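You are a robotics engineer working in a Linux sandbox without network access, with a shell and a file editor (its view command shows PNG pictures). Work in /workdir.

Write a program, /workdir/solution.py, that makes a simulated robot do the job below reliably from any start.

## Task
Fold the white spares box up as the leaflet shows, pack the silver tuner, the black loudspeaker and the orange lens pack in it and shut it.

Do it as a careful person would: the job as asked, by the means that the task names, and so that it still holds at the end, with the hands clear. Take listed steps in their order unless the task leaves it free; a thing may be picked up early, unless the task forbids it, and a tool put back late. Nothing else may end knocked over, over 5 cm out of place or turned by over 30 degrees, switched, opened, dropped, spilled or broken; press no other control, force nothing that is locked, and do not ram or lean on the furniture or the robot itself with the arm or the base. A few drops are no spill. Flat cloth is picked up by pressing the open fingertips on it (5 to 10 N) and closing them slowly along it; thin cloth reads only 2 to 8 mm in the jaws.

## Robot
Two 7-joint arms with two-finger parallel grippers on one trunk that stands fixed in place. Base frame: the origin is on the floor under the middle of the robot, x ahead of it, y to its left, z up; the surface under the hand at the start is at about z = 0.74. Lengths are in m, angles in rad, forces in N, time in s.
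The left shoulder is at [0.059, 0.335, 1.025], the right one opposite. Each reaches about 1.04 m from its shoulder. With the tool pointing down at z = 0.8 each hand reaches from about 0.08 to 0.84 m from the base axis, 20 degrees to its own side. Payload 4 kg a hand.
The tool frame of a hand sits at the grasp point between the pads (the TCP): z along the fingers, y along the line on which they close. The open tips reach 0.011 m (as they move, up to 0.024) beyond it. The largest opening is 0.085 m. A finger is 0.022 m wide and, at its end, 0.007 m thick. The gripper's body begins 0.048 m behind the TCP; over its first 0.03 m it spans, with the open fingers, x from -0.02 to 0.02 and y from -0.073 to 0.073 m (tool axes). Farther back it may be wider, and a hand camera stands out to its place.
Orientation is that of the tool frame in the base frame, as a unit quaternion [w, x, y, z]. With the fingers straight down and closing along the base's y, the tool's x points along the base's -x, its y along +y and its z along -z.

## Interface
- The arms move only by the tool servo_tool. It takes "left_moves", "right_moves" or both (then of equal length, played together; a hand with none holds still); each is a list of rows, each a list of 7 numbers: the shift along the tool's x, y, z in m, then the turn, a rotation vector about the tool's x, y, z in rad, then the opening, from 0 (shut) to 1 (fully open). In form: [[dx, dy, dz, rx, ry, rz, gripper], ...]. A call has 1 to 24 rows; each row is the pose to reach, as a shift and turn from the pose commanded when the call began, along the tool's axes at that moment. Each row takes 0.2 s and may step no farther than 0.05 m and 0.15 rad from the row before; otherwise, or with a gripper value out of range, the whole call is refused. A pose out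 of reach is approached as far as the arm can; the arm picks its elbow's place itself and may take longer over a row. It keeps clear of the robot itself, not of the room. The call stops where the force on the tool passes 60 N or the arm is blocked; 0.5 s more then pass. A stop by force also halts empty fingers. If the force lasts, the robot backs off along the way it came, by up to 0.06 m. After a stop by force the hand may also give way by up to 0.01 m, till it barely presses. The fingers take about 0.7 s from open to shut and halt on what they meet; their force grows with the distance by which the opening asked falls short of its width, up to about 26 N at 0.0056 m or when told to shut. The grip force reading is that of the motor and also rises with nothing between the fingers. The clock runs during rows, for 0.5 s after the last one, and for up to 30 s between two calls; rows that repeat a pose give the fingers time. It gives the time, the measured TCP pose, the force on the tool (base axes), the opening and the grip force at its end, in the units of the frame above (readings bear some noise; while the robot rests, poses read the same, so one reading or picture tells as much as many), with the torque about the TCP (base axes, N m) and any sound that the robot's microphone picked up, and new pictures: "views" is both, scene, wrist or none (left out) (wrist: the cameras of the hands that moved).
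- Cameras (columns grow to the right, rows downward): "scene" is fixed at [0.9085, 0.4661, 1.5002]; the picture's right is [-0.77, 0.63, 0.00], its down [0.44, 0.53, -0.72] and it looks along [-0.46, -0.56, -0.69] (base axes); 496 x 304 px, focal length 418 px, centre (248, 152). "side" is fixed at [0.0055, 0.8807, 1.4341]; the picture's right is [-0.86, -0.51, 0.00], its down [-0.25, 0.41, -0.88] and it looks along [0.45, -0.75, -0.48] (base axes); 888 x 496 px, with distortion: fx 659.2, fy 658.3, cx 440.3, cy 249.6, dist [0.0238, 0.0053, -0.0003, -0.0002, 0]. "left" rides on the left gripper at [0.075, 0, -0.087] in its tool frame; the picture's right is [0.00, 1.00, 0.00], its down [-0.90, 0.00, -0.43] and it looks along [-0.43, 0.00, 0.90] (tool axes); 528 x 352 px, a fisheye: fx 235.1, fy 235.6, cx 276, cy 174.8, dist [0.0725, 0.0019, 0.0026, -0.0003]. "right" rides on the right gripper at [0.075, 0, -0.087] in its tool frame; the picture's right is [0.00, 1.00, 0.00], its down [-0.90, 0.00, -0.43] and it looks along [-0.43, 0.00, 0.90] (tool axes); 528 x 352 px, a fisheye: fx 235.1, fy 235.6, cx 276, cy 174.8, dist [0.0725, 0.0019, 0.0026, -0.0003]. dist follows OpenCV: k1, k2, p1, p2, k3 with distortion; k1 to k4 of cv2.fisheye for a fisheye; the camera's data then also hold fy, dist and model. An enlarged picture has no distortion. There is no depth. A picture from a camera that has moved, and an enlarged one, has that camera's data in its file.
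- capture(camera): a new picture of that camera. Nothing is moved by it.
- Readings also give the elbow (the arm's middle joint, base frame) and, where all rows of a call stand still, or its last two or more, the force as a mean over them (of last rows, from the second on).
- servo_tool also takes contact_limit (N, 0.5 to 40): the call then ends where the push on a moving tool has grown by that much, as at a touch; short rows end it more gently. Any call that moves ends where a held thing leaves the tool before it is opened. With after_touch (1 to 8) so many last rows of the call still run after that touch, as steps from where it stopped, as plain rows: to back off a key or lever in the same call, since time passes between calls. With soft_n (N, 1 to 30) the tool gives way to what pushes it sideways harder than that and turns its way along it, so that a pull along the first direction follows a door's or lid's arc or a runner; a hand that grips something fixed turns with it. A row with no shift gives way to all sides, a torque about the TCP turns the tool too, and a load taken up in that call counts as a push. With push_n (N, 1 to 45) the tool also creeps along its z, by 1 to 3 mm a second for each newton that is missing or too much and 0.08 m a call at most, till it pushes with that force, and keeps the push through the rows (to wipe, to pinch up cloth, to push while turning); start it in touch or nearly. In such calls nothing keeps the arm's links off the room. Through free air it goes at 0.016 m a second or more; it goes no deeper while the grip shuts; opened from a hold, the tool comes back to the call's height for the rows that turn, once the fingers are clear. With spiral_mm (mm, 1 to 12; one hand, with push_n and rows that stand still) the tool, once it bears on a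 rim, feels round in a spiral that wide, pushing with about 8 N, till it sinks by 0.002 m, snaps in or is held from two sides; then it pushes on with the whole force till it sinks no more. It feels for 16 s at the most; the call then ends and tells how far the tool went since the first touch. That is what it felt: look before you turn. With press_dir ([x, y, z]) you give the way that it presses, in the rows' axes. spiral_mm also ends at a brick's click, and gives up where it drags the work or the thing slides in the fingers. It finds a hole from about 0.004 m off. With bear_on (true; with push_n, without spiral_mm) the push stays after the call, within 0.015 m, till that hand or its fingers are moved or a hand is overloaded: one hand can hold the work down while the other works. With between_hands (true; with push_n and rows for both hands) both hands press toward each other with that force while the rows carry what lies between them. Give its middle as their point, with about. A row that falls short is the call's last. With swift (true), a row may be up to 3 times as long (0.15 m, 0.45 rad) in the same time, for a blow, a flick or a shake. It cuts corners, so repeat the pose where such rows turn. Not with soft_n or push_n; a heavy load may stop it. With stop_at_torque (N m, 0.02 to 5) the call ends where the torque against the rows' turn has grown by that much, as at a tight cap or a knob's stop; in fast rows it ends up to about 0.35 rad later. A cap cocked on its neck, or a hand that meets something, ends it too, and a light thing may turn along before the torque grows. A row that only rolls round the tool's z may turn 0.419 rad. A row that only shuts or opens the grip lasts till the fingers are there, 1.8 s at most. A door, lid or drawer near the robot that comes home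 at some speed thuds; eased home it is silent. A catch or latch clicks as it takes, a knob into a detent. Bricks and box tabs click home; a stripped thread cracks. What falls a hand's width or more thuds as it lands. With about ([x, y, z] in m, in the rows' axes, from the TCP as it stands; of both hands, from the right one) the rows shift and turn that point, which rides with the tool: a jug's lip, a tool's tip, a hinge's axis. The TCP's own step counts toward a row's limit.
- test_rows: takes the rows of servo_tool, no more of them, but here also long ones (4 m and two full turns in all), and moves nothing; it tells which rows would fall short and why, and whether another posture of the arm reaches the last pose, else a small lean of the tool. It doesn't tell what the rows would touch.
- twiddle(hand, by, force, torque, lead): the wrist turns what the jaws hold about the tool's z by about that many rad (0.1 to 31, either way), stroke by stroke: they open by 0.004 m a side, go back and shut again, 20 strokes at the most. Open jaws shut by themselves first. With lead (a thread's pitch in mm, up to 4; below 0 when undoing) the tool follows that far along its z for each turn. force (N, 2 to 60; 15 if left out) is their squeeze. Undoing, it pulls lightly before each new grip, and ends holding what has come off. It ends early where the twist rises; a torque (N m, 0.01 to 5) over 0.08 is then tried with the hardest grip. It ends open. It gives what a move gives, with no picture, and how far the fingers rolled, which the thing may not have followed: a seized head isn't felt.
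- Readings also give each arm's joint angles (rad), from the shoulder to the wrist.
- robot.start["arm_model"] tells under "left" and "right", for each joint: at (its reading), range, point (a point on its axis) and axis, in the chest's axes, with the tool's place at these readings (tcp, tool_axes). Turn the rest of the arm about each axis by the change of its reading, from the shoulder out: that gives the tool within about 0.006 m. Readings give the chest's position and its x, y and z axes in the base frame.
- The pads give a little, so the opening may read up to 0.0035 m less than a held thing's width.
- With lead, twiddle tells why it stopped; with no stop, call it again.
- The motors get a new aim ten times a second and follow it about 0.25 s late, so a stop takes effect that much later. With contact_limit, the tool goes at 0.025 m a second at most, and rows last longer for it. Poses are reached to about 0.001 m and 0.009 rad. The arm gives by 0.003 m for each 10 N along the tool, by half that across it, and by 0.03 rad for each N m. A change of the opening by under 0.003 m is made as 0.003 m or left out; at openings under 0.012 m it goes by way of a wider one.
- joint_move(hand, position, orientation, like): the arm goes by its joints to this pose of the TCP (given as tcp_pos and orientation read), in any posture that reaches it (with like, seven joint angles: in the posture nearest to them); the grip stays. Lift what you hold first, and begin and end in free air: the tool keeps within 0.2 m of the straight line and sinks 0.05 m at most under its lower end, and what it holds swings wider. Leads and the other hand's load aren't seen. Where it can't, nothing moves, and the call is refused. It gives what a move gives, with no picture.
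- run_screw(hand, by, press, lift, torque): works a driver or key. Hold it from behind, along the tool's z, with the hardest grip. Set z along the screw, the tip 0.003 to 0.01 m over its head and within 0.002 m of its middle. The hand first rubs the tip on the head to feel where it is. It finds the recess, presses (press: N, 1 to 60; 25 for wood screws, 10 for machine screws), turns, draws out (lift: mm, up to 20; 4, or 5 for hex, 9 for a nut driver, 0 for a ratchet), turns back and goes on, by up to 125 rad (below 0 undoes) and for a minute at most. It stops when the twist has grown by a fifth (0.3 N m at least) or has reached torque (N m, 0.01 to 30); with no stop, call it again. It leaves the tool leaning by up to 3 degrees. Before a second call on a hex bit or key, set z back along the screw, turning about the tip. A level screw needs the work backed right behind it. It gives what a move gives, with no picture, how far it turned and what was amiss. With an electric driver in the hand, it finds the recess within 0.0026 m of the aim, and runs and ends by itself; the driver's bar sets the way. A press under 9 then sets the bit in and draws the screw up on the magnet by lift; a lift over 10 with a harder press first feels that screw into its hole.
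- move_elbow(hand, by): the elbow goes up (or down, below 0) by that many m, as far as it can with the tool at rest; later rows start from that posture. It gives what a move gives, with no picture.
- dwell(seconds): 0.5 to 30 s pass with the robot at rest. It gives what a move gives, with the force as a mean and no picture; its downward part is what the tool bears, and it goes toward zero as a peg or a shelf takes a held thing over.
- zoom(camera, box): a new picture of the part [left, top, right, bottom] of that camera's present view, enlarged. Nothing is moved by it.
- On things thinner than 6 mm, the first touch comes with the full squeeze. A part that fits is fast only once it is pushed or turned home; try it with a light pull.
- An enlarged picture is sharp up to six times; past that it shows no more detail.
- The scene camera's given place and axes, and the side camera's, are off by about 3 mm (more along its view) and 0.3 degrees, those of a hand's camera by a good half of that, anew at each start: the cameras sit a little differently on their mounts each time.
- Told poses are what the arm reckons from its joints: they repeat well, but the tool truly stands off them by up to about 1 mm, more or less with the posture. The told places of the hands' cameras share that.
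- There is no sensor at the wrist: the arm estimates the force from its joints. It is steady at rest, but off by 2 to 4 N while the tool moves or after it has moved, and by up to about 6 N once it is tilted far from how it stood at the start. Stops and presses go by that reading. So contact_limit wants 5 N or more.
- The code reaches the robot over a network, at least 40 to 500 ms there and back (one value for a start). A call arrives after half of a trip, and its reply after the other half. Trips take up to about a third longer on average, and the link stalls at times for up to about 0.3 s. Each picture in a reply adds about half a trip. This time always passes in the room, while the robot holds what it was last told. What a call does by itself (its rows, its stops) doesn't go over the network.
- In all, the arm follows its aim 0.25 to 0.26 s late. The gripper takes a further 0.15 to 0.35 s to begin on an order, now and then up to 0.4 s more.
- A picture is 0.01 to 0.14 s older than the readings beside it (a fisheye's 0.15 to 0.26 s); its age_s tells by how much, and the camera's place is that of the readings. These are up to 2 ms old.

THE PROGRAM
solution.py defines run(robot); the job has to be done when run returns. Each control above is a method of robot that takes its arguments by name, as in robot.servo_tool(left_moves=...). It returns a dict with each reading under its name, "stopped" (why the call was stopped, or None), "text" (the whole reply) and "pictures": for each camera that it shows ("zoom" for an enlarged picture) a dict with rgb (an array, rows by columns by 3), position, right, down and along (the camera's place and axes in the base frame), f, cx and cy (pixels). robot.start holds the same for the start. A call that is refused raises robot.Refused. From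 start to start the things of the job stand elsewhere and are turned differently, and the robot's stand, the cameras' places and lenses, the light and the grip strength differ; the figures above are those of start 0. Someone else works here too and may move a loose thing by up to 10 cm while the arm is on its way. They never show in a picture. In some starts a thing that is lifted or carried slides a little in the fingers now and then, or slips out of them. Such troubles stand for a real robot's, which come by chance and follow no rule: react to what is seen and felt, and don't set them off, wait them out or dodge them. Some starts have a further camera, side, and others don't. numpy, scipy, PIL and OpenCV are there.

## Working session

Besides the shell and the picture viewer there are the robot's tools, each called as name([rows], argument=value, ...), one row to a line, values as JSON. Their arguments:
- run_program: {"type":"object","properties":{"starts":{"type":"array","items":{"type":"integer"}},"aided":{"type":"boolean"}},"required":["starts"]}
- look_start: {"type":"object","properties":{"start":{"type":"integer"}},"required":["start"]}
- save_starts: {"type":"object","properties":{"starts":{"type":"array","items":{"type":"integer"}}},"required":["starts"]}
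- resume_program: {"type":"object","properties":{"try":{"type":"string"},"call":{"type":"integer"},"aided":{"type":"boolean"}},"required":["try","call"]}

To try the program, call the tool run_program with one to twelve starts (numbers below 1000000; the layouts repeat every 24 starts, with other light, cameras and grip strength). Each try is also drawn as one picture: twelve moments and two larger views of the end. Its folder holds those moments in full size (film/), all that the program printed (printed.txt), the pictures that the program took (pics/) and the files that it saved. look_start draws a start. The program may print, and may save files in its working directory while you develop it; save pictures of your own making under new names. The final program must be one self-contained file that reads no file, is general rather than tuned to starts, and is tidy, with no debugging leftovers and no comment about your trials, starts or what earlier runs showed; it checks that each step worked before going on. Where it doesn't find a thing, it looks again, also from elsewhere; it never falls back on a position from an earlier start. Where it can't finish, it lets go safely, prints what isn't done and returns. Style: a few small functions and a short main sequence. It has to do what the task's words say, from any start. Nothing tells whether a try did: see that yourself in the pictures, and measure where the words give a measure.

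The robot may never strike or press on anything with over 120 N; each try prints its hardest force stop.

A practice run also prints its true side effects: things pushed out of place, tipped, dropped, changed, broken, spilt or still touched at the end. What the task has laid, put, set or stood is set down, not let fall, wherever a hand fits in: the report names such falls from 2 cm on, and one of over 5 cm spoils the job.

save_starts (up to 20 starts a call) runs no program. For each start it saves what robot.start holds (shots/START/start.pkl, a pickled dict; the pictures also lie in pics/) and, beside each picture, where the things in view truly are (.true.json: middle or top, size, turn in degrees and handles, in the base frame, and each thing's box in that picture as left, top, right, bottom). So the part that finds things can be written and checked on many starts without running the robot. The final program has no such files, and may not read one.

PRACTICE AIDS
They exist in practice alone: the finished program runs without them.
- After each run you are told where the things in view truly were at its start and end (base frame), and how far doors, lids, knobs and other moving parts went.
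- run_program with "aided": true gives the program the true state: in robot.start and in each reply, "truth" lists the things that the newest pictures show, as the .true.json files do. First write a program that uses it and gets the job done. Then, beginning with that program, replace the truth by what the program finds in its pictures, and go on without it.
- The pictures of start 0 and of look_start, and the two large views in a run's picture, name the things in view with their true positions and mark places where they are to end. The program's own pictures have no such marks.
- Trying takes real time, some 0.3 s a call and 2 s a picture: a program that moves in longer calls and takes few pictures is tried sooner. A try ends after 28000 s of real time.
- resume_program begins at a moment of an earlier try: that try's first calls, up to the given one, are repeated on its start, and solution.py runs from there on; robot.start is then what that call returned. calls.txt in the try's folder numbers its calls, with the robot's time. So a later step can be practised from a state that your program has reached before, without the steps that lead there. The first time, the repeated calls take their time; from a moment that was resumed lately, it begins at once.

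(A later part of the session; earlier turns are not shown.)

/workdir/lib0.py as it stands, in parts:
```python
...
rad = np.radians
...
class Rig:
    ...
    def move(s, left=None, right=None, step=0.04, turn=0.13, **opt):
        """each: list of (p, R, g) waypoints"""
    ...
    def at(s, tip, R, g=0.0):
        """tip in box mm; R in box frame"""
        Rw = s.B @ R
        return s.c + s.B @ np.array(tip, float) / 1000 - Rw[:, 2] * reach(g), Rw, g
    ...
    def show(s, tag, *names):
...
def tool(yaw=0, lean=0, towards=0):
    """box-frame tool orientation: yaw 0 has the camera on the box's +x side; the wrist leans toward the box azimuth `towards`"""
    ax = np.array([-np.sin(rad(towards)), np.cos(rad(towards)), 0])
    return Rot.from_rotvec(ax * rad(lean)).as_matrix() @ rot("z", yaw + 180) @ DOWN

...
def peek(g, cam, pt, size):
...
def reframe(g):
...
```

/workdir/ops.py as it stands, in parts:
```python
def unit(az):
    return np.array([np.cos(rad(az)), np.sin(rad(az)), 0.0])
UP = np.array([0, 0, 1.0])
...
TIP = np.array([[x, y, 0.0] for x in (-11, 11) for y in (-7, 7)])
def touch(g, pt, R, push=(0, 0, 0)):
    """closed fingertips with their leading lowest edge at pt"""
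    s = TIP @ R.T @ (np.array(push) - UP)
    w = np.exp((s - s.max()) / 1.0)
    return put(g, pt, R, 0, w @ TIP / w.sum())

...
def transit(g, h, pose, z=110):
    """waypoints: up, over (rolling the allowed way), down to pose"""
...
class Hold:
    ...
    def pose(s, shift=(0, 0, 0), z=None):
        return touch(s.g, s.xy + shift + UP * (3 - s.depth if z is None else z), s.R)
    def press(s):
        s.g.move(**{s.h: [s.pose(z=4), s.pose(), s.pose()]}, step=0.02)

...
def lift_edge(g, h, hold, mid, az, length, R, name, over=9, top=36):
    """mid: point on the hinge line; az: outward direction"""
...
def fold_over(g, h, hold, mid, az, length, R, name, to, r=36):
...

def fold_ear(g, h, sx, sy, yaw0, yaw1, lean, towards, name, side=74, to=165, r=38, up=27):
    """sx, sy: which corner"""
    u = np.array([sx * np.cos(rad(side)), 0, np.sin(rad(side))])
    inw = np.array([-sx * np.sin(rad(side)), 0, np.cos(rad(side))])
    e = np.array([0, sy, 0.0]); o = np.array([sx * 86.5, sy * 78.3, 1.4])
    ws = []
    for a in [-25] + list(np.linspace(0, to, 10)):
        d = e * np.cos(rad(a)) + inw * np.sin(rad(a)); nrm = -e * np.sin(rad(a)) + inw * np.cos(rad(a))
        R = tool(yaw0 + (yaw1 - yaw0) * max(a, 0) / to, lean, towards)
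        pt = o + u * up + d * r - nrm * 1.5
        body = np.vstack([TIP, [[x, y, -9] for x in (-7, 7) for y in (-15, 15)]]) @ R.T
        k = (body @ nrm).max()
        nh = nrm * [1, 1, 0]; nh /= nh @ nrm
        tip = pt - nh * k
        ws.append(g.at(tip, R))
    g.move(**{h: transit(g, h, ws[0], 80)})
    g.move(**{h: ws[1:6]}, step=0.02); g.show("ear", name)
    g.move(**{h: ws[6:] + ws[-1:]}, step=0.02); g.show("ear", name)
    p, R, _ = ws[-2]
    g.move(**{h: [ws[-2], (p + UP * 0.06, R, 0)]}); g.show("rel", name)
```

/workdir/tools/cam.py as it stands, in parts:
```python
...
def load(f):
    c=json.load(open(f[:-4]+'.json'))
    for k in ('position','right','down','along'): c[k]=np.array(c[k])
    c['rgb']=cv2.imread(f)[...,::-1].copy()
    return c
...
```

View /workdir/start0/pics/000_side.png

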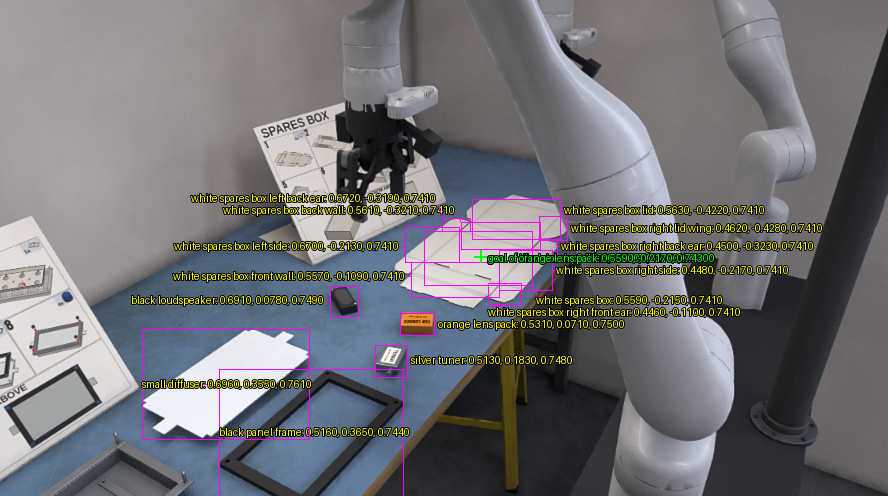

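```bash
cd /workdir; ls runs/019_start0 runs/019_start0/pics; cat runs/019_start0/printed.txt | cut -c1-220; cat start0/pics/000_left.json; cat shots/0/pics/000_right.true.json | head -c 5000
```

```text
runs/019_start0:
calls.txt
film
film.png
pics
printed.txt
solution.py

runs/019_start0/pics:
027_zoom.json
027_zoom.png
058_scene.json
058_scene.png
059_zoom.json
059_zoom.png
060_side.json
060_side.png
061_zoom.json
061_zoom.png
[5] 51s ear: L[3.2, -22.6, 8.9] F[13, -5, 48] R[-63.7, 105.6, 37.9] F[-1, 1, 0] box[-8, -1, 1] y179 t0 LS=83 RS=66 LBE=68 
[6] 53s ear: L[3.1, -22.5, 9.0] F[13, -5, 48] R[-71.2, 45.0, 31.4] F[-3, 0, -1] box[-8, -1, 1] y180 t0 LS=64 RS=66 LBE=147 
[7] 54s rel: L[3.0, -22.5, 9.0] F[13, -5, 47] R[-61.8, 54.3, 94.0] F[-2, 0, -1] box[-8, -1, 1] y180 t0 LS=62 RS=66 LBE=76 
[9] 60s ear: L[2.2, -22.1, 9.1] F[12, -4, 47] R[63.3, 104.3, 37.5] F[-1, 1, -1] box[-9, -1, 1] y180 t0 LS=62 RS=80 RBE=60 
[10] 62s ear: L[2.1, -22.1, 9.1] F[12, -4, 47] R[71.7, 44.7, 30.6] F[-2, 1, 0] box[-9, -1, 1] y180 t0 LS=62 RS=55 LBE=75 RBE=161 
[11] 63s rel: L[2.0, -22.0, 9.1] F[12, -4, 47] R[63.7, 53.5, 94.0] F[-1, -1, -2] box[-9, -1, 1] y180 t0 LS=62 RS=55 LBE=75 RBE=84 
[17] 78s ear: L[65.2, -107.9, 21.6] F[0, 0, -2] R[-4.3, 26.9, 9.0] F[6, 3, 32] box[-3, 0, 1] y179 t0 LS=62 RS=30 RFE=-2 LBE=75 RBE=83 
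[18] 80s ear: L[73.9, -48.7, 13.8] F[0, -1, -1] R[-4.4, 26.8, 9.0] F[6, 3, 32] box[-3, 0, 1] y179 t0 LS=62 RS=30 RFE=-2 LBE=75 RBE=83 
[19] 82s rel: L[63.2, -56.6, 76.4] F[0, 0, -2] R[-4.4, 26.7, 9.0] F[5, 3, 32] box[-3, 0, 1] y179 t0 LS=62 RS=30 RFE=-2 LBE=75 RBE=83 
[21] 87s ear: L[-62.1, -110.0, 18.8] F[-1, 0, -2] R[-4.5, 26.7, 9.0] F[5, 3, 32] box[-3, 0, 1] y179 t0 LS=80 RS=30 RFE=-2 LFE=60 LBE=75 RBE=83 
[22] 89s ear: L[-68.9, -48.8, 10.5] F[1, 1, 0] R[-4.5, 26.7, 9.0] F[5, 3, 32] box[-3, 0, 1] y179 t0 LS=65 RS=30 RFE=-2 LFE=160 LBE=75 RBE=83 
[23] 90s rel: L[-61.9, -57.0, 73.1] F[0, 1, -1] R[-4.6, 26.6, 9.0] F[5, 2, 32] box[-3, 0, 1] y179 t0 LS=63 RS=30 RFE=-2 LFE=84 LBE=75 RBE=83 
{"position": [0.4286, 0.2038, 1.1371], "right": [0.0019, 1.0, 0.0008], "down": [0.9027, -0.0021, 0.4302], "along": [0.4302, -0.0001, -0.9027], "f": 235.1, "cx": 276.0, "cy": 174.8, "fy": 235.6, "dist": [0.0725, 0.0019, 0.0026, -0.0003], "model": "fisheye", "age_s": 0.183}{"time_s": 0.0, "things": [{"name": "white spares box", "centre": [0.559, -0.215, 0.741], "size": [0.173, 0.163, 0.003], "yaw": -179.0, "tilt": 0, "foot_top_z": [0.74, 0.743], "box": [269, 118, 363, 208]}, {"name": "silver tuner", "centre": [0.513, 0.183, 0.748], "size": [0.064, 0.038, 0.017], "yaw": 106.0, "tilt": 0, "foot_top_z": [0.74, 0.757], "box": [475, 137, 502, 163]}, {"name": "white spares box inside", "top": [0.559, -0.217, 0.743], "size": [0.146, 0.126], "yaw": -179.0}, {"name": "black loudspeaker", "centre": [0.691, 0.078, 0.749], "size": [0.07, 0.032, 0.019], "yaw": -34.0, "tilt": 0, "foot_top_z": [0.74, 0.759], "box": [417, 205, 448, 237]}, {"name": "orange lens pack", "centre": [0.531, 0.071, 0.75], "size": [0.056, 0.04, 0.02], "yaw": 28.0, "tilt": 0, "foot_top_z": [0.74, 0.76], "box": [439, 138, 464, 174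]}, {"name": "white spares box right back ear", "centre": [0.45, -0.323, 0.741], "handles": [[0.455, -0.344, 0.741]], "moves": "turns", "axis": [-1.0, -0.02, 0.0], "pivot": [0.449, -0.296, 0.741], "now": 0.0, "shut_open": [90.0, 0.0], "box": [235, 92, 270, 120]}, {"name": "white spares box right side", "centre": [0.448, -0.217, 0.741], "moves": "turns", "axis": [-0.02, 1.0, 0.0], "pivot": [0.472, -0.217, 0.741], "now": 0.0, "shut_open": [90.0, 0.0], "box": [269, 89, 365, 122]}, {"name": "white spares box back wall", "centre": [0.561, -0.321, 0.741], "moves": "turns", "axis": [-1.0, -0.02, 0.0], "pivot": [0.561, -0.297, 0.741], "now": -0.0, "shut_open": [90.0, 0.0], "box": [239, 120, 271, 208]}, {"name": "white spares box right lid wing", "centre": [0.462, -0.428, 0.741], "handles": [[0.449, -0.439, 0.741]], "moves": "turns", "axis": [-0.02, 1.0, 0.0], "pivot": [0.481, -0.424, 0.741], "now": 0.0, "shut_open": [90.0, 0.0], "box": [160, 100, 237, 128]}, {"name": "black panel frame", "centre": [0.516, 0.365, 0.744], "size": [0.228, 0.148, 0.009], "yaw": -90.0, "tilt": 0, "foot_top_z": [0.74, 0.749], "box": [493, 117, 565, 181]}, {"name": "white spares box lid", "centre": [0.563, -0.422, 0.741], "moves": "turns", "axis": [-1.0, -0.02, 0.0], "pivot": [0.562, -0.346, 0.741], "now": 0.0, "shut_open": [90.0, 0.0], "box": [157, 123, 246, 208]}, {"name": "white spares box right front ear", "centre": [0.446, -0.11, 0.741], "handles": [[0.45, -0.087, 0.741]], "moves": "turns", "axis": [1.0, 0.02, 0.0], "pivot": [0.446, -0.139, 0.741], "now": -0.0, "shut_open": [90.0, 0.0], "box": [360, 93, 396, 121]}, {"name": "white spares box front wall", "centre": [0.557, -0.109, 0.741], "moves": "turns", "axis": [1.0, 0.02, 0.0], "pivot": [0.557, -0.134, 0.741], "now": -0.0, "shut_open": [90.0, 0.0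], "box": [351, 118, 389, 206]}, {"name": "white spares box left back ear", "centre": [0.672, -0.319, 0.741], "handles": [[0.663, -0.34, 0.741]], "moves": "turns", "axis": [-1.0, -0.02, 0.0], "pivot": [0.672, -0.291, 0.741], "now": 0.0, "shut_open": [90.0, 0.0], "box": [245, 208, 274, 227]}, {"name": "white spares box left side", "centre": [0.67, -0.213, 0.741], "moves": "turns", "axis": [0.02, -1.0, 0.0], "pivot": [0.645, -0.213, 0.741], "now": 0.0, "shut_open": [90.0, 0.0], "box": [272, 205, 350, 227]}, {"name": "small diffuser", "centre": [0.696, 0.355, 0.761], "size": [0.266, 0.142, 0.002], "yaw": -90.0, "tilt": 0, "foot_top_z": [0.76, 0.762], "box": [474, 193, 541, 242]}]}
```

```bash
cd /workdir; for r in 016_start4 017_start4 018_start0; do echo == $r; grep -v "^   >" runs/$r/printed.txt | cut -c1-200 | tail -14; done; sed -n '/^def run/,$p' runs/017_start4/solution.py; cat runs/019_start0/calls.txt | cut -c1-150 | head -8
```

```text
== 016_start4
[2] 20s arc11: L[144.2, 0.4, -0.7] F[12, 0, 4] R[-145.5, -0.2, 3.0] F[-8, 1, 1] box[-1, 0, 1] y151 t0 LS=17 RS=10 
[3] 21s arc20: L[143.1, 1.6, 4.3] F[10, 1, 0] R[-143.6, 0.1, 9.2] F[-8, 3, 0] box[-2, 1, 1] y152 t0 LS=24 RS=16 
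[4] 22s arc30: L[140.3, 1.3, 10.3] F[11, 2, 0] R[-141.3, -0.0, 15.4] F[-9, 3, 2] box[-2, 1, 1] y151 t0 LS=32 RS=24 
[5] 23s arc45: L[134.8, 1.8, 18.3] F[10, 0, 1] R[-135.6, -0.6, 24.8] F[-8, 3, 3] box[-4, 1, 1] y152 t0 LS=46 RS=34 
[6] 24s arc60: L[124.1, 1.2, 25.3] F[7, 2, 2] R[-124.4, -1.3, 29.0] F[-4, 2, 3] box[-9, 1, 1] y152 t0 LS=70 RS=45 
[7] 26s rel: L[151.1, 1.1, 18.7] F[0, 0, 1] R[-151.3, -0.6, 20.1] F[1, 1, 1] box[-3, -1, 2] y152 t0 LS=32 RS=19 
[8] 28s 90: L[98.4, 0.3, 30.1] F[0, 3, 1] R[-99.6, -0.7, 30.0] F[0, 1, 0] box[21, 8, 1] y158 t0 LS=63 RS=19 
[10] 30s rel: L[140.8, -0.6, 24.7] F[-1, 2, 0] R[-141.2, -0.2, 25.1] F[1, 1, 1] box[22, 8, 2] y158 t0 LS=59 RS=19 
[11] 40s dwell: L[140.7, -0.3, 24.6] F[-1, 2, 0] R[-140.8, -0.3, 25.3] F[1, 1, 0] box[22, 8, 2] y158 t0 LS=59 RS=19 
[12] 42s over: L[82.3, 0.7, 38.5] F[-1, 1, -2] R[-83.7, -0.8, 39.0] F[-1, 2, 0] box[40, 10, 2] y159 t0 LS=59 RS=19 
[13] 43s rel: L[126.3, -0.0, 34.7] F[-2, 0, -1] R[-126.5, -0.8, 36.2] F[1, 3, -1] box[40, 10, 2] y159 t0 LS=59 RS=19 
[14] 46s over: L[70.4, 1.6, 24.9] F[-1, -1, -1] R[-70.4, -1.4, 25.4] F[0, 3, 0] box[46, 11, 2] y160 t0 LS=59 RS=19 
[16] 48s rel: L[125.7, 0.4, 45.0] F[-1, 0, 0] R[-126.2, -0.8, 45.5] F[1, 1, 0] box[46, 11, 2] y160 t0 LS=59 RS=19 
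[17] 68s dwell: L[125.5, 0.0, 44.6] F[-1, 0, 0] R[-126.0, -0.9, 45.3] F[1, 1, 0] box[46, 11, 2] y160 t0 LS=59 RS=19 
== 017_start4
[4] 56s   rel: L[39.8, -21.0, 8.4] F[6, -1, 32] R[-121.5, 19.3, 28.9] F[3, 1, 0] box[0, 0, 1] y160 t0 LS=62 RS=19 
[5] 58s to100: L[39.7, -20.9, 8.4] F[6, -1, 32] R[-93.4, 19.9, 38.2] F[-4, 3, -1] box[0, 0, 1] y160 t0 LS=99 RS=19 
[7] 74s   rel: L[39.5, -20.8, 8.3] F[5, -1, 32] R[-121.6, 19.7, 28.1] F[3, 2, 0] box[-1, 0, 1] y160 t0 LS=63 RS=19 
[8] 77s to130: L[39.4, -20.9, 8.3] F[5, -1, 32] R[-77.4, 19.6, 31.9] F[-4, 2, 3] box[-1, 0, 1] y160 t0 LS=126 RS=19 
[9] 78s   rel: L[39.4, -20.8, 8.3] F[5, 0, 32] R[-121.5, 19.3, 28.3] F[3, 2, 0] box[-1, 0, 1] y160 t0 LS=64 RS=19 
[10] 81s to150: L[39.3, -20.8, 8.3] F[5, 0, 32] R[-71.0, 19.4, 26.8] F[-4, 2, 7] box[-1, 0, 1] y160 t0 LS=138 RS=19 LBE=-6 LFE=-6 
[11] 83s   rel: L[39.3, -20.8, 8.3] F[5, 0, 32] R[-121.4, 19.5, 28.7] F[2, 2, -1] box[-1, 0, 1] y160 t0 LS=71 RS=19 
[12] 85s to170: L[39.2, -20.9, 8.3] F[5, 0, 31] R[-68.1, 19.8, 22.8] F[-4, 6, 21] box[-1, 0, 1] y160 t0 LS=145 RS=19 LBE=-21 LFE=-21 
[13] 87s   rel: L[39.1, -20.8, 8.3] F[5, 0, 32] R[-121.4, 20.1, 28.3] F[0, 1, 1] box[-1, 0, 1] y160 t0 LS=77 RS=19 LBE=-9 LFE=-9 
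[14] 90s to180: L[39.0, -20.8, 8.3] F[4, 0, 31] R[-66.9, 19.9, 19.8] F[-1, 8, 29] box[-1, 0, 1] y160 t0 LS=150 RS=19 LBE=-38 LFE=-38 
[15] 92s   rel: L[39.0, -20.8, 8.3] F[5, 0, 32] R[-121.5, 19.6, 29.2] F[2, 3, 0] box[-1, 0, 1] y160 t0 LS=83 RS=19 LBE=-26 LFE=-26 
[16] 95s to180: L[38.9, -20.8, 8.3] F[4, 0, 31] R[-63.4, 19.6, 14.4] F[-1, 7, 22] box[-1, 1, 1] y160 t0 LS=160 RS=19 LBE=-75 LFE=-75 
[18] 113s   rel: L[38.4, -21.1, 8.4] F[4, 0, 31] R[-121.3, 19.5, 28.4] F[1, 1, 1] box[-1, 0, 1] y160 t0 LS=96 RS=19 LBE=-45 LFE=-45 
[19] 139s dwell: L[37.3, -20.8, 8.5] F[3, 0, 31] R[-121.1, 19.7, 28.5] F[1, 2, 0] box[-2, 0, 1] y160 t0 LS=96 RS=19 LBE=-45 LFE=-45 
== 018_start0
[4] 9s in: L[146.9, 5.6, -0.2] F[12, -3, 6] R[-22.3, 6.7, 9.1] F[-6, 0, 30] box[0, 0, 1] y-179 t0 RS=0 
[5] 11s up: L[141.9, 5.5, 21.8] F[14, 0, 0] R[-22.4, 6.7, 9.1] F[-6, 0, 30] box[0, 0, 1] y-179 t0 RS=26 
[6] 12s rel: L[154.5, 4.5, 20.5] F[0, 1, -1] R[-22.5, 6.7, 9.0] F[6, 2, 33] box[0, 0, 1] y-179 t0 RS=7 
[7] 14s p2: L[138.6, 5.1, 17.6] F[11, -1, 0] R[-26.1, 6.2, 9.1] F[-1, 2, 31] box[-4, 0, 1] y-179 t0 RS=27 
[8] 17s over: L[70.8, 6.4, 28.8] F[2, 1, 4] R[-26.6, 6.2, 9.1] F[0, 2, 31] box[-4, 0, 1] y-179 t0 RS=131 
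[9] 18s rel: L[127.4, 5.3, 61.8] F[-1, 2, -1] R[-26.6, 6.2, 9.1] F[0, 1, 31] box[-4, 0, 1] y-179 t0 RS=67 
[12] 26s hold: L[20.7, -4.6, 9.0] F[4, -5, 22] R[-156.3, -5.5, 22.1] F[-3, 0, 0] box[-2, 2, 1] y-179 t0 RS=66 
[13] 28s low: L[20.6, -4.6, 9.0] F[4, -5, 22] R[-153.7, -6.0, -0.1] F[-3, 0, 2] box[-2, 2, 1] y-179 t0 RS=66 LS=0 
[14] 29s in: L[20.0, -3.1, 9.3] F[11, -8, 25] R[-147.7, -4.2, 3.0] F[-20, -1, -1] box[-2, 3, 1] y-179 t0 RS=66 LS=3 
[15] 31s up: L[20.1, -3.0, 9.4] F[11, -6, 24] R[-137.7, -3.9, 30.2] F[-14, 0, 4] box[-2, 3, 1] y-179 t0 RS=66 LS=38 
[16] 33s rel: L[20.0, -3.0, 9.5] F[3, -2, 22] R[-155.0, -5.0, 20.4] F[0, 1, 0] box[-2, 3, 1] y-179 t0 RS=66 LS=14 
[17] 36s p2: L[20.0, -3.0, 9.5] F[3, -2, 21] R[-134.7, -5.2, 24.0] F[-10, -1, 2] box[-2, 3, 1] y-179 t0 RS=66 LS=44 
[18] 38s over: L[20.0, -2.8, 9.5] F[3, -2, 22] R[-73.0, -5.9, 29.3] F[-5, -1, 5] box[-2, 3, 1] y-179 t0 RS=66 LS=135 
[19] 40s rel: L[20.0, -2.9, 9.5] F[3, -2, 21] R[-127.4, -5.5, 60.3] F[-1, -1, 0] box[-2, 3, 1] y-179 t0 RS=66 LS=69 
def run(robot):
    g = Rig(robot); reframe(g)
    L = tool(90, 40, -60)
    g.move(left=[g.at([120, -20, 100], tool(0)), g.at([40, -20, 100], L), g.at([40, -20, 20], L), g.at([40, -22, -8], L)]); g.show("hold"); reframe(g)
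    R = tool(180)
    def arc(a, r=36):
        a = rad(a)
        return put(g, [-86.5 - r * np.cos(a) - 1.5 * np.sin(a), 20, 1.4 + r * np.sin(a) - 1.5 * np.cos(a)], R, 0, (-11, 0, 0))
    g.move(right=[put(g, [-130, 20, 28], R, 0, (-11, 0, 0))])
    for top, wait in ((100, 0), (100, 15), (130, 0), (150, 0), (170, 0), (180, 0), (180, 15)):
        g.move(right=[arc(a) for a in list(range(50, top, 15)) + [top, top]]); g.show(f"to{top}")
        if wait: g.call("dwell", seconds=wait)
        g.move(right=[arc(a) for a in list(range(50, top, 15))[::-1]]); g.show("  rel")
    g.call("dwell", seconds=25); g.show("dwell")
    peek(g, "scene", [0, 0, 20], 500)
1 3.9 s servo_tool
2 5.3 s servo_tool
3 7.2 s servo_tool
4 8.6 s servo_tool
5 10.7 s servo_tool
6 11.9 s servo_tool
7 14.4 s servo_tool
8 16.6 s servo_tool
```

```bash
cd /workdir; cat > tools/lay.py <<'E'
import json,glob,numpy as np
def lay(s):
    T={}
    for f in glob.glob(f'/workdir/shots/{s}/pics/*.true.json'):
        for t in json.load(open(f))['things']: T[t['name']]=t
    return T
if __name__=='__main__':
  for s in range(24):
    T=lay(s); b=T['white spares box']; e=T.get('black panel frame',{'centre':[np.nan]})['centre'][0]-0.113
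    print(s,'edge %.2f box %.2f %.2f yaw %d'%(e,*b['centre'][:2],b['yaw']%360),' '.join('%s(%.2f,%.2f)'%(n.split()[1][:2],*T[n]['centre'][:2]) for n in ('silver tuner','black loudspeaker','orange lens pack') if n in T),'frame y %.2f'%T.get('black panel frame',{'centre':[0,np.nan]})['centre'][1])
E
python3 tools/lay.py
```

```text
0 edge 0.40 box 0.56 -0.21 yaw 181 tu(0.51,0.18) lo(0.69,0.08) le(0.53,0.07) frame y 0.36
1 edge 0.40 box 0.62 -0.09 yaw 133 tu(0.62,0.16) lo(0.71,0.17) le(0.50,0.09) frame y 0.41
2 edge nan box 0.51 -0.28 yaw 188 tu(0.44,-0.00) lo(0.52,0.12) le(0.62,-0.03) frame y nan
3 edge nan box 0.56 -0.21 yaw 176 tu(0.44,0.09) lo(0.72,0.01) le(0.53,0.05) frame y nan
4 edge 0.35 box 0.53 -0.11 yaw 152 tu(0.68,0.22) lo(0.48,0.15) le(0.57,0.15) frame y 0.41
5 edge 0.35 box 0.54 -0.27 yaw 147 tu(0.55,0.08) lo(0.69,-0.05) le(0.67,0.05) frame y 0.32
6 edge 0.30 box 0.53 -0.06 yaw 168 tu(0.39,0.23) lo(0.35,0.07) le(0.58,0.19) frame y 0.41
7 edge nan box 0.50 -0.18 yaw 142 tu(0.47,0.06) lo(0.56,0.12) le(0.68,0.07) frame y nan
8 edge 0.35 box 0.50 -0.18 yaw 207 tu(0.50,0.12) lo(0.40,0.14) le(0.69,0.03) frame y 0.36
9 edge 0.40 box 0.58 -0.06 yaw 198 tu(0.57,0.24) lo(0.79,0.24) le(0.71,0.13) frame y 0.41
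10 edge 0.40 box 0.63 -0.09 yaw 190 tu(0.49,0.16) lo(0.46,0.23) le(0.73,0.12) frame y 0.47
11 edge 0.40 box 0.60 -0.20 yaw 153 tu(0.46,0.09) lo(0.53,0.17) le(0.80,0.07) frame y 0.36
12 edge nan box 0.49 -0.12 yaw 174 tu(0.49,0.13) lo(0.39,0.19) le(0.58,0.20) frame y nan
13 edge 0.35 box 0.57 -0.14 yaw 162 tu(0.46,0.19) lo(0.59,0.14) le(0.70,0.18) frame y 0.41
14 edge 0.45 box 0.60 -0.16 yaw 182 tu(0.69,0.13) lo(0.60,0.23) le(0.85,0.10) frame y 0.41
15 edge 0.35 box 0.48 -0.18 yaw 181 tu(0.73,-0.02) lo(0.44,0.07) le(0.63,0.02) frame y 0.27
16 edge 0.45 box 0.59 -0.10 yaw 156 tu(0.73,0.11) lo(0.59,0.15) le(0.87,0.02) frame y 0.32
17 edge 0.45 box 0.60 -0.18 yaw 218 tu(0.77,-0.06) lo(0.66,0.11) le(0.86,0.11) frame y 0.36
18 edge 0.40 box 0.56 -0.05 yaw 168 tu(0.52,0.27) lo(0.68,0.18) le(0.46,0.18) frame y 0.47
19 edge 0.50 box 0.64 -0.21 yaw 194 tu(0.73,0.06) lo(0.81,0.14) le(0.63,0.02) frame y 0.36
20 edge nan box 0.56 -0.07 yaw 211 tu(0.47,0.21) lo(0.59,0.26) le(0.70,0.10) frame y nan
21 edge nan box 0.55 -0.11 yaw 194 tu(0.45,0.19) lo(0.66,0.11) le(0.59,0.28) frame y nan
22 edge 0.45 box 0.64 -0.14 yaw 182 tu(0.53,0.23) lo(0.67,0.17) le(0.76,0.20) frame y 0.41
23 edge 0.45 box 0.68 -0.29 yaw 171 tu(0.56,0.00) lo(0.76,0.00) le(0.54,0.08) frame y 0.27
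```

```bash
cd /workdir; cat >> ops.py <<'E'

def seek(g, h, pose, n=3, fmax=30, tol=0.001):
    """press on till the measured pose is the wanted one"""
    p, R, grip = pose
    for i in range(n):
        err = p - g.pose(h)[0]
        if np.linalg.norm(err) < tol or np.linalg.norm(g.r[h + "_contact_force"]) > fmax: break
        g.move(**{h: [(g.cmd[h][0] + err, R, grip)] * 2})

def crush(g, h, mid, az, R, name, to=147, r=36, fmax=24, start=60):
    n = unit(az); mid = np.array([*mid, 0.0])
    P = lambda a: touch(g, mid + n * (r * np.cos(rad(a)) + 1.5 * np.sin(rad(a))) + UP * (1.4 + r * np.sin(rad(a)) - 1.5 * np.cos(rad(a))), R, -n)
    arc = [P(a) for a in np.linspace(start, to, 7)]
    g.move(**{h: arc + arc[-1:]}, step=0.02); g.show("over", name)
    for i in range(4):
        seek(g, h, arc[-1], 1, fmax); g.show("seek", name)
    g.move(**{h: arc[::-1][:6] + [(arc[1][0] + UP * 0.04, arc[1][1], 0)]}); g.show("rel", name)

def ear(g, h, sx, sy, R, name, side=80, w=42, shut=12, r=36, z=22):
    xh = 86.5 + 30 / np.tan(rad(side))
    def P(a):
        d = np.array([-np.sin(rad(a)), np.cos(rad(a))]); n = np.array([-np.cos(rad(a)), -np.sin(rad(a))])
        c = np.array([xh, 78.3]) + d * r - n * (1.5 + 6 * abs(n[0]) + 11 * abs(n[1]))
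        return g.at([sx * (c[0] + 6 + w / 2), sy * c[1], z], R, w / 85)
    arc = [P(a) for a in np.linspace(-45, 125, 10)]
    g.move(**{h: transit(g, h, arc[0], 85)}); g.show("start", name)
    g.move(**{h: arc[1:]}, step=0.02); g.show("swept", name)
    end = g.at([sx * 87, sy * 48, z], R, shut / 85)
    mid = g.at([sx * 84, sy * 48, z], R, (w + shut) / 170)
    g.move(**{h: [mid, mid, end, end, end]}); g.show("pinch", name); print(g.r[h + "_gripper_width"], g.r[h + "_grip_force"])
    back = arc[:-4:-1]
    g.move(**{h: [mid, mid] + back + [(back[-1][0] + UP * 0.06, *back[-1][1:])]}); g.show("rel", name)
E
cat > e.py <<'E'
def run(robot):
    g = Rig(robot); reframe(g); g.show("begin")
    H = Hold(g, "left", (25, -15), -70, 110)
    g.cmd["left"] = H.pose(); g.cmd["left"] = g.pose("left")
    g.move(left=[H.pose(z=4), H.pose(), H.pose()]); reframe(g); g.show("hold")
    R = tool(180, 8, 90)
    g.move(right=[touch(g, [-125, 0, 30], R, (1, 0, 0))])
    crush(g, "right", (-86.5, 0), 180, R, "left side")
    ear(g, "right", -1, 1, tool(-270), "left back ear")
    ear(g, "right", 1, 1, tool(-270), "right back ear", side=67, shut=18)
    peek(g, "side", [0, 0, 20], 400)
E
cat lib0.py ops.py e.py > solution.py; sed -n '/^def run/,$p' runs/018_start0/solution.py
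```

```text
def run(robot):
    g = Rig(robot); reframe(g)
    # near side: left works, right holds
    H = Hold(g, "right", (-25, 15), 110, -70); R = tool(0, 8, -90)
    g.move(right=transit(g, "right", H.pose(z=20)), left=transit(g, "left", touch(g, [146, 0, 20], R, (-1, 0, 0))))
    H.press(); g.show("hold")
    lift_edge(g, "left", H, (86.5, 0), 0, 49.2, R, "right side")
    fold_over(g, "left", H, (86.5, 0), 0, 49.2, R, "right side", 142)
    H2 = Hold(g, "left", (25, -15), -70, 110); R = tool(180, 8, 90); reframe(g)
    g.move(right=[H.pose(z=10), H.pose(z=90)])
    g.move(left=transit(g, "left", H2.pose(z=20)), right=transit(g, "right", touch(g, [-146, 0, 20], R, (1, 0, 0))))
    H2.press(); g.show("hold")
    lift_edge(g, "right", H2, (-86.5, 0), 180, 49.2, R, "left side")
    fold_over(g, "right", H2, (-86.5, 0), 180, 49.2, R, "left side", 142)
    peek(g, "scene", [0, 0, 20], 500)
```

resume_program(try="018_start0", call=20, aided=true)

```text
start 0: the program ran to its end; ended at 70 s after 18 calls; force stops 1, the hardest at 60 N; side effects: sb box is still touched; picture: runs/020_start0/film.png
truly, at the start (base frame, m): white spares box middle [0.559, -0.215, 0.741], turned -179.0 degrees; silver tuner middle [0.513, 0.183, 0.748], turned 106.0 degrees; white spares box inside top [0.559, -0.217, 0.743], turned -179.0 degrees; black loudspeaker middle [0.691, 0.078, 0.749], turned -34.0 degrees; orange lens pack middle [0.531, 0.071, 0.75], turned 28.0 degrees; white spares box right back ear middle [0.45, -0.323, 0.741], turned to 0.0 degrees (shut 90.0, open 0.0); white spares box right side middle [0.448, -0.217, 0.741], turned to 0.0 degrees (shut 90.0, open 0.0); white spares box back wall middle [0.561, -0.321, 0.741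], turned to -0.0 degrees (shut 90.0, open 0.0); white spares box right lid wing middle [0.462, -0.428, 0.741], turned to 0.0 degrees (shut 90.0, open 0.0); black panel frame middle [0.516, 0.365, 0.744], turned -90.0 degrees; white spares box lid middle [0.563, -0.422, 0.741], turned to 0.0 degrees (shut 90.0, open 0.0); white spares box right front ear middle [0.446, -0.11, 0.741], turned to -0.0 degrees (shut 90.0, open 0.0); white spares box front wall middle [0.557, -0.109, 0.741], turned to -0.0 degrees (shut 90.0, open 0.0); white spares box left back ear middle [0.672, -0.319, 0.741], turned to 0.0 degrees (shut 90.0, open 0.0); white spares box left side middle [0.67, -0.213, 0.741], turned to 0.0 degrees (shut 90.0, open 0.0); small diffuser middle [0.696, 0.355, 0.761], turned -90.0 degrees
truly, at the end (base frame, m): white spares box middle [0.58, -0.196, 0.741], turned 177.0 degrees; silver tuner middle [0.513, 0.183, 0.748], turned 106.0 degrees; white spares box inside top [0.58, -0.198, 0.743], turned 177.0 degrees; black loudspeaker middle [0.691, 0.078, 0.749], turned -34.0 degrees; orange lens pack middle [0.531, 0.071, 0.75], turned 28.0 degrees; white spares box right side middle [0.483, -0.191, 0.764], turned to 65.3 degrees (shut 90.0, open 0.0); white spares box right back ear middle [0.502, -0.279, 0.775], turned to 72.0 degrees (shut 90.0, open 0.0); white spares box front wall middle [0.585, -0.09, 0.742], turned to 0.3 degrees (shut 90.0, open 0.0); white spares box back wall middle [0.574, -0.302, 0.741], turned to 0.0 degrees (shut 90.0, open 0.0); white spares box left side middle [0.67, -0.201, 0.766], turned to 82.0 degrees (shut 90.0, open 0.0); white spares box right front ear middle [0.489, -0.084, 0.764], turned to 0.1 degrees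 (shut 90.0, open 0.0); white spares box right lid wing middle [0.468, -0.401, 0.742], turned to 0.4 degrees (shut 90.0, open 0.0); white spares box wall top middle [0.587, -0.062, 0.742], turned to 0.0 degrees (shut 90.0, open 0.0); white spares box left back ear middle [0.66, -0.306, 0.766], turned to 9.3 degrees (shut 90.0, open 0.0); white spares box left front ear middle [0.679, -0.094, 0.765], turned to -8.3 degrees (shut 90.0, open 0.0); white spares box inner wall middle [0.588, -0.035, 0.742], turned to -0.0 degrees (shut 90.0, open 0.0)
truly, parts that move: white spares box right back ear turns from 90 (shut) to 0 (open) degrees: 0 at the start, 0 to 103.7 on the way, 72 at the end; white spares box right side turns from 90 (shut) to 0 (open) degrees: 0 at the start, 0 to 92.1 on the way, 65.3 at the end; white spares box back wall turns from 90 (shut) to 0 (open) degrees: -0 at the start, -7 to 0.5 on the way, 0 at the end; white spares box right lid wing turns from 90 (shut) to 0 (open) degrees: 0 at the start, 0 to 0.4 on the way, 0.4 at the end; white spares box lid turns from 90 (shut) to 0 (open) degrees: 0 at the start, -0.2 to 0 on the way, 0 at the end; white spares box right front ear turns from 90 (shut) to 0 (open) degrees: -0 at the start, -0 to 0.1 on the way, 0.1 at the end; white spares box front wall turns from 90 (shut) to 0 (open) degrees: -0 at the start, -0 to 2.1 on the way, 0.3 at the end; white spares box left back ear turns from 90 (shut) to 0 (open) degrees: 0 at the start, -25.1 to 24.6 on the way, 9.3 at the end
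[0] 40s begin: L[21.9, -6.5, 9.1] F[3, -2, 21] R[-125.5, -9.9, 60.4] F[-1, -1, 1] box[0, 0, 1] y-179 t0 LS=69 RS=66 
[1] 41s hold: L[21.8, -6.8, 9.0] F[11, -12, 46] R[-125.8, -10.2, 61.7] F[0, 0, 0] box[0, 0, 1] y-179 t0 LS=69 RS=66 
[3] 44s over: L[21.6, -6.5, 9.0] F[10, -11, 45] R[-71.1, -5.4, 28.0] F[-6, -1, 5] box[-1, 0, 1] y-179 t0 LS=136 RS=66 LFE=-3 LBE=-3 
[4] 45s seek: L[21.5, -6.4, 9.0] F[10, -11, 45] R[-69.5, -5.4, 26.5] F[-5, 0, 9] box[-1, 0, 1] y-179 t0 LS=140 RS=66 LFE=-10 LBE=-10 
[5] 46s seek: L[21.5, -6.4, 9.0] F[10, -10, 45] R[-68.5, -5.0, 24.6] F[-4, 0, 13] box[-1, 0, 1] y-179 t0 LS=143 RS=66 LFE=-17 LBE=-17 
[6] 47s seek: L[21.4, -6.3, 9.1] F[10, -10, 45] R[-67.7, -5.2, 23.9] F[-3, 1, 14] box[-1, 0, 1] y-179 t0 LS=144 RS=66 LFE=-22 LBE=-22 
[7] 48s seek: L[21.4, -6.3, 9.1] F[10, -10, 45] R[-68.4, -5.3, 22.9] F[-2, 1, 14] box[-1, 0, 1] y-179 t0 LS=146 RS=66 LFE=-25 LBE=-25 
[8] 50s rel: L[21.2, -5.8, 9.0] F[10, -10, 44] R[-109.1, -4.9, 77.4] F[-1, 1, 1] box[-1, 0, 1] y-179 t0 LS=82 RS=66 LFE=-8 LBE=-8 
[9] 54s start: L[20.9, -5.4, 9.1] F[10, -10, 45] R[-154.4, 94.3, 23.2] F[-1, 0, 1] box[-1, 1, 1] y-179 t0 LS=82 RS=66 LFE=-8 LBE=-8 
[10] 57s swept: L[20.3, -6.1, 10.8] F[10, -11, 47] R[-87.2, 83.6, 28.5] F[-12, 14, 4] box[-2, 0, 4] y-178 t2 LS=108 RS=66 FW=2 LFE=-8 LBE=25 BW=-7 
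[11] 58s pinch: L[14.9, -11.4, 9.7] F[7, -16, 46] R[-93.1, 68.3, 27.3] F[-7, 20, 4] box[-8, -8, 2] y-173 t1 LS=101 RS=66 FW=2 LFE=-8 LBE=23 BW=-3 
0.0317 10.2
[12] 61s rel: L[14.6, -9.2, 9.3] F[4, -12, 43] R[-83.5, 92.6, 82.8] F[-2, 1, 2] box[-9, -6, 1] y-173 t0 LS=82 RS=66 LFE=-8 LBE=9 
[13] 64s start: L[14.5, -9.0, 9.3] F[3, -11, 42] R[161.0, 93.9, 21.3] F[-2, 0, 2] box[-9, -6, 1] y-173 t0 LS=82 RS=66 LFE=-8 LBE=9 RBE=0 
[14] 66s swept: L[12.8, -11.9, 8.9] F[3, -15, 44] R[89.7, 86.3, 21.7] F[2, 29, 0] box[-10, -9, 1] y-175 t0 LS=82 RS=92 LFE=-8 RBE=104 
   > stops so far: 1, the hardest at 60 N
   > stopped in row 2 (left hand): the force on the tool passed its limit at 60 N (the readings are from after the stop)
[15] 67s pinch: L[12.1, -11.9, 9.8] F[-1, 1, 0] R[87.9, 81.3, 18.7] F[0, -3, -1] box[-13, -16, 1] y180 t0 LS=82 RS=67 LFE=-8 RBE=79 
0.0304 0.1
   > stops so far: 1, the hardest at 60 N
[16] 70s rel: L[11.7, -12.6, 9.5] F[-2, 1, 1] R[93.0, 95.4, 82.5] F[-2, 0, -1] box[-15, -22, 1] y177 t0 LS=82 RS=65 LFE=-8 LBE=9 RBE=72
```

```bash
cd /workdir; ls runs/020_start0/film runs/020_start0/pics; cat runs/020_start0/calls.txt | tail -20 | tr '\n' ';'
```

```text
runs/020_start0/film:
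00_40s.png
01_45s.png
02_45s.png
03_50s.png
04_50s.png
05_57s.png
06_57s.png
07_64s.png
08_64s.png
09_69s.png
10_69s.png
11_70s.png

runs/020_start0/pics:
028_zoom.json
028_zoom.png
050_side.json
050_side.png
051_zoom.json
051_zoom.png
19 39.5 s servo_tool;20 39.6 s zoom;21 40.8 s servo_tool;22 41.8 s servo_tool;23 44.0 s servo_tool;24 45.0 s servo_tool;25 45.9 s servo_tool;26 46.9 s servo_tool;27 47.8 s servo_tool;28 50.0 s servo_tool;29 54.4 s servo_tool;30 56.7 s servo_tool;31 58.3 s servo_tool;32 60.8 s servo_tool;33 63.5 s servo_tool;34 65.9 s servo_tool;35 66.7 s servo_tool;36 69.5 s servo_tool;37 69.5 s capture;38 69.6 s zoom;
```

View /workdir/runs/020_start0/film.png

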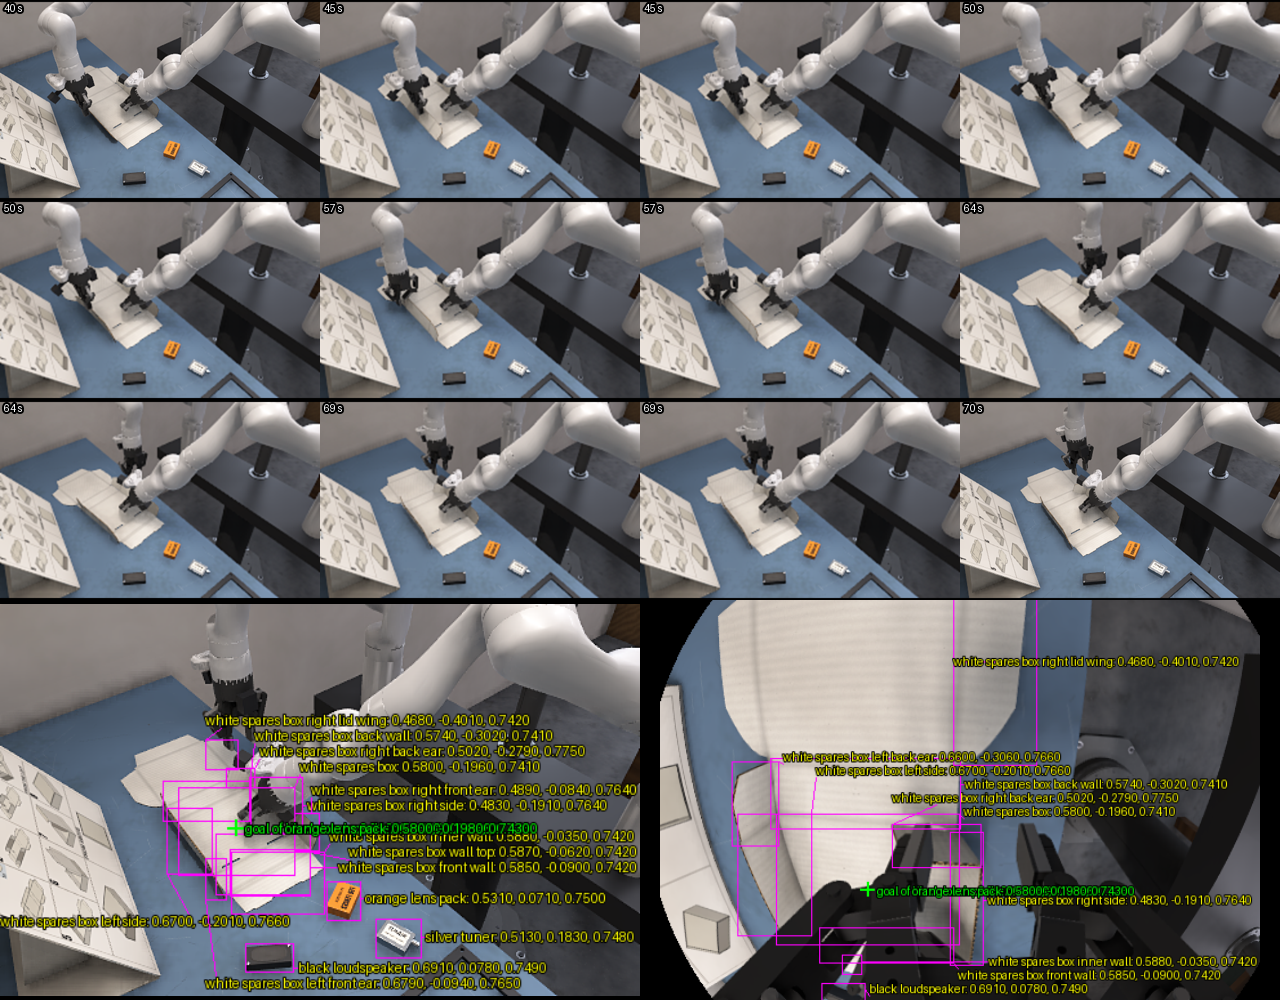

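```bash
cd /workdir; python3 - <<'E'
s=open('ops.py').read()
s=s[:s.index("def fold_ear")]+s[s.index("def seek"):s.index("def ear(")]
s+='''
def ear(g, h, sx, sy, R, name, to=165, r=42, z=9):
    """closed fingertips sweep the ear round its hinge"""
    body = (np.vstack([TIP, [[x, y, -15] for x in (-7, 7) for y in (-15, 15)]]) @ R.T)
    ws = []
    for a in [-30] + list(np.linspace(0, to, 10)):
        d = np.array([-sx * np.sin(rad(a)), sy * np.cos(rad(a)), 0]); n = np.array([-sx * np.cos(rad(a)), -sy * np.sin(rad(a)), 0])
        xh = np.interp(a, [0, 60, 120], [104, 93, 90])
        k = np.exp((body @ n) / 2); lead = k @ body / k.sum()
        pt = np.array([sx * xh, sy * 78.3, 0]) + d * r - n * 1.5 - lead * [1, 1, 0]
        ws.append(g.at(pt + UP * (z - body[:4, 2].min()), R))
    g.move(**{h: transit(g, h, ws[0], 85)})
    g.move(**{h: ws[1:6]}, step=0.02); g.show("ear", name)
    g.move(**{h: ws[6:] + ws[-1:]}, step=0.02); g.show("ear", name)
    back = ws[:-6:-1]
    g.move(**{h: back + [(back[-1][0] + UP * 0.07, *back[-1][1:])]}); g.show("rel", name)

def chain(phi, th, r):
    """point on the inner wall's outer face (y, z)"""
    d = lambda a: np.array([-np.cos(rad(a)), np.sin(rad(a))])
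    return np.array([-81.5, 1.4]) + 49 * d(phi) + 6.9 * d(phi + th / 2) + r * d(phi + th) + 1.5 * d(phi + th - 90)

def jaw(g, yz, lean, w, u, yaw=0, x=0):
    """the +y finger's tip (u mm from its pad) at yz"""
    R = tool(yaw, lean, -90); ax = np.array([0, np.cos(rad(lean)), np.sin(rad(lean))])
    return g.at(np.array([x, *yz]) - ax * (w / 2 + u), R, w / 85)

def roll_front(g, h, yaw=0, r=35):
    ws = [jaw(g, p, 35, 0, 7, yaw) for p in ((-200, 12), (-188, 12), (-184, 22), (-171, 46))]
    g.move(**{h: transit(g, h, ws[0], 60)})
    g.move(**{h: ws[1:]}, step=0.015); g.show("raise")
    ws = [jaw(g, chain(90 * t, 50 * t, r), 35, w, 7, yaw) for t, w in ((0.5, 25), (0.6, 46), (0.7, 46), (0.85, 46), (1, 46))]
    g.move(**{h: ws + ws[-1:]}, step=0.015); g.show("raise")
    for th, lean in ((70, 35), (90, 32), (110, 25), (130, 16), (150, 8), (168, 3), (180, 0)):
        p = chain(90, th, r); w = (p[0] + 82.5) / np.cos(rad(lean))
        pose = jaw(g, p, lean, w, 0, yaw)
        g.move(**{h: [pose, pose]}, step=0.005); g.show(f"roll{th} w{w:.0f}/{g.r[h + '_gripper_width'] * 1000:.0f} {g.r[h + '_grip_force']}")
        if th in (90, 130): peek(g, "scene", [0, -70, 40], 300)
    pose = g.at([0, -78, 16], tool(yaw), 0.04)
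    g.move(**{h: [pose] * 4}); g.show(f"shut {g.r[h + '_gripper_width'] * 1000:.1f}")
'''
open('ops.py','w').write(s)
E
cat > e.py <<'E'
def run(robot):
    g = Rig(robot); reframe(g)
    H = Hold(g, "right", (-25, 15), 110, -70); R = tool(0, 8, -90)
    g.move(right=transit(g, "right", H.pose(z=20)), left=transit(g, "left", touch(g, [146, 0, 20], R, (-1, 0, 0))))
    H.press(); reframe(g)
    lift_edge(g, "left", H, (86.5, 0), 0, 49.2, R, "right side"); reframe(g)
    fold_over(g, "left", H, (86.5, 0), 0, 49.2, R, "right side", 150)
    H2 = Hold(g, "left", (15, -25), -80, 100); R = tool(180, 8, 90); reframe(g)
    g.move(right=[H.pose(z=10), H.pose(z=90)])
    g.move(left=transit(g, "left", H2.pose(z=20)), right=transit(g, "right", touch(g, [-146, 0, 20], R, (1, 0, 0))))
    H2.press(); g.show("hold"); reframe(g)
    lift_edge(g, "right", H2, (-86.5, 0), 180, 49.2, R, "left side"); reframe(g)
    fold_over(g, "right", H2, (-86.5, 0), 180, 49.2, R, "left side", 150); reframe(g)
    ear(g, "right", -1, 1, tool(-180, 8, 90), "left back ear"); reframe(g)
    ear(g, "right", 1, 1, tool(0, 8, 90), "right back ear"); reframe(g)
    g.move(left=[H2.pose(z=10), H2.pose(z=90)]); reframe(g)
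    H = Hold(g, "right", (0, 35), 90, -270, lean=15)
    g.move(left=transit(g, "left", g.at([0, -170, 100], tool(0, 15, -90))))
    g.move(right=transit(g, "right", H.pose(z=20))); H.press(); g.show("hold"); reframe(g)
    ear(g, "left", 1, -1, tool(0, 8, -90), "right front ear"); reframe(g)
    ear(g, "left", -1, -1, tool(0, 15, -70), "left front ear"); reframe(g)
    g.move(right=[H.pose(z=10), H.pose(z=20)]); g.show("end")
    peek(g, "scene", [0, 0, 20], 400)
E
cat lib0.py ops.py e.py > solution.py
```

```text
(no output)
```

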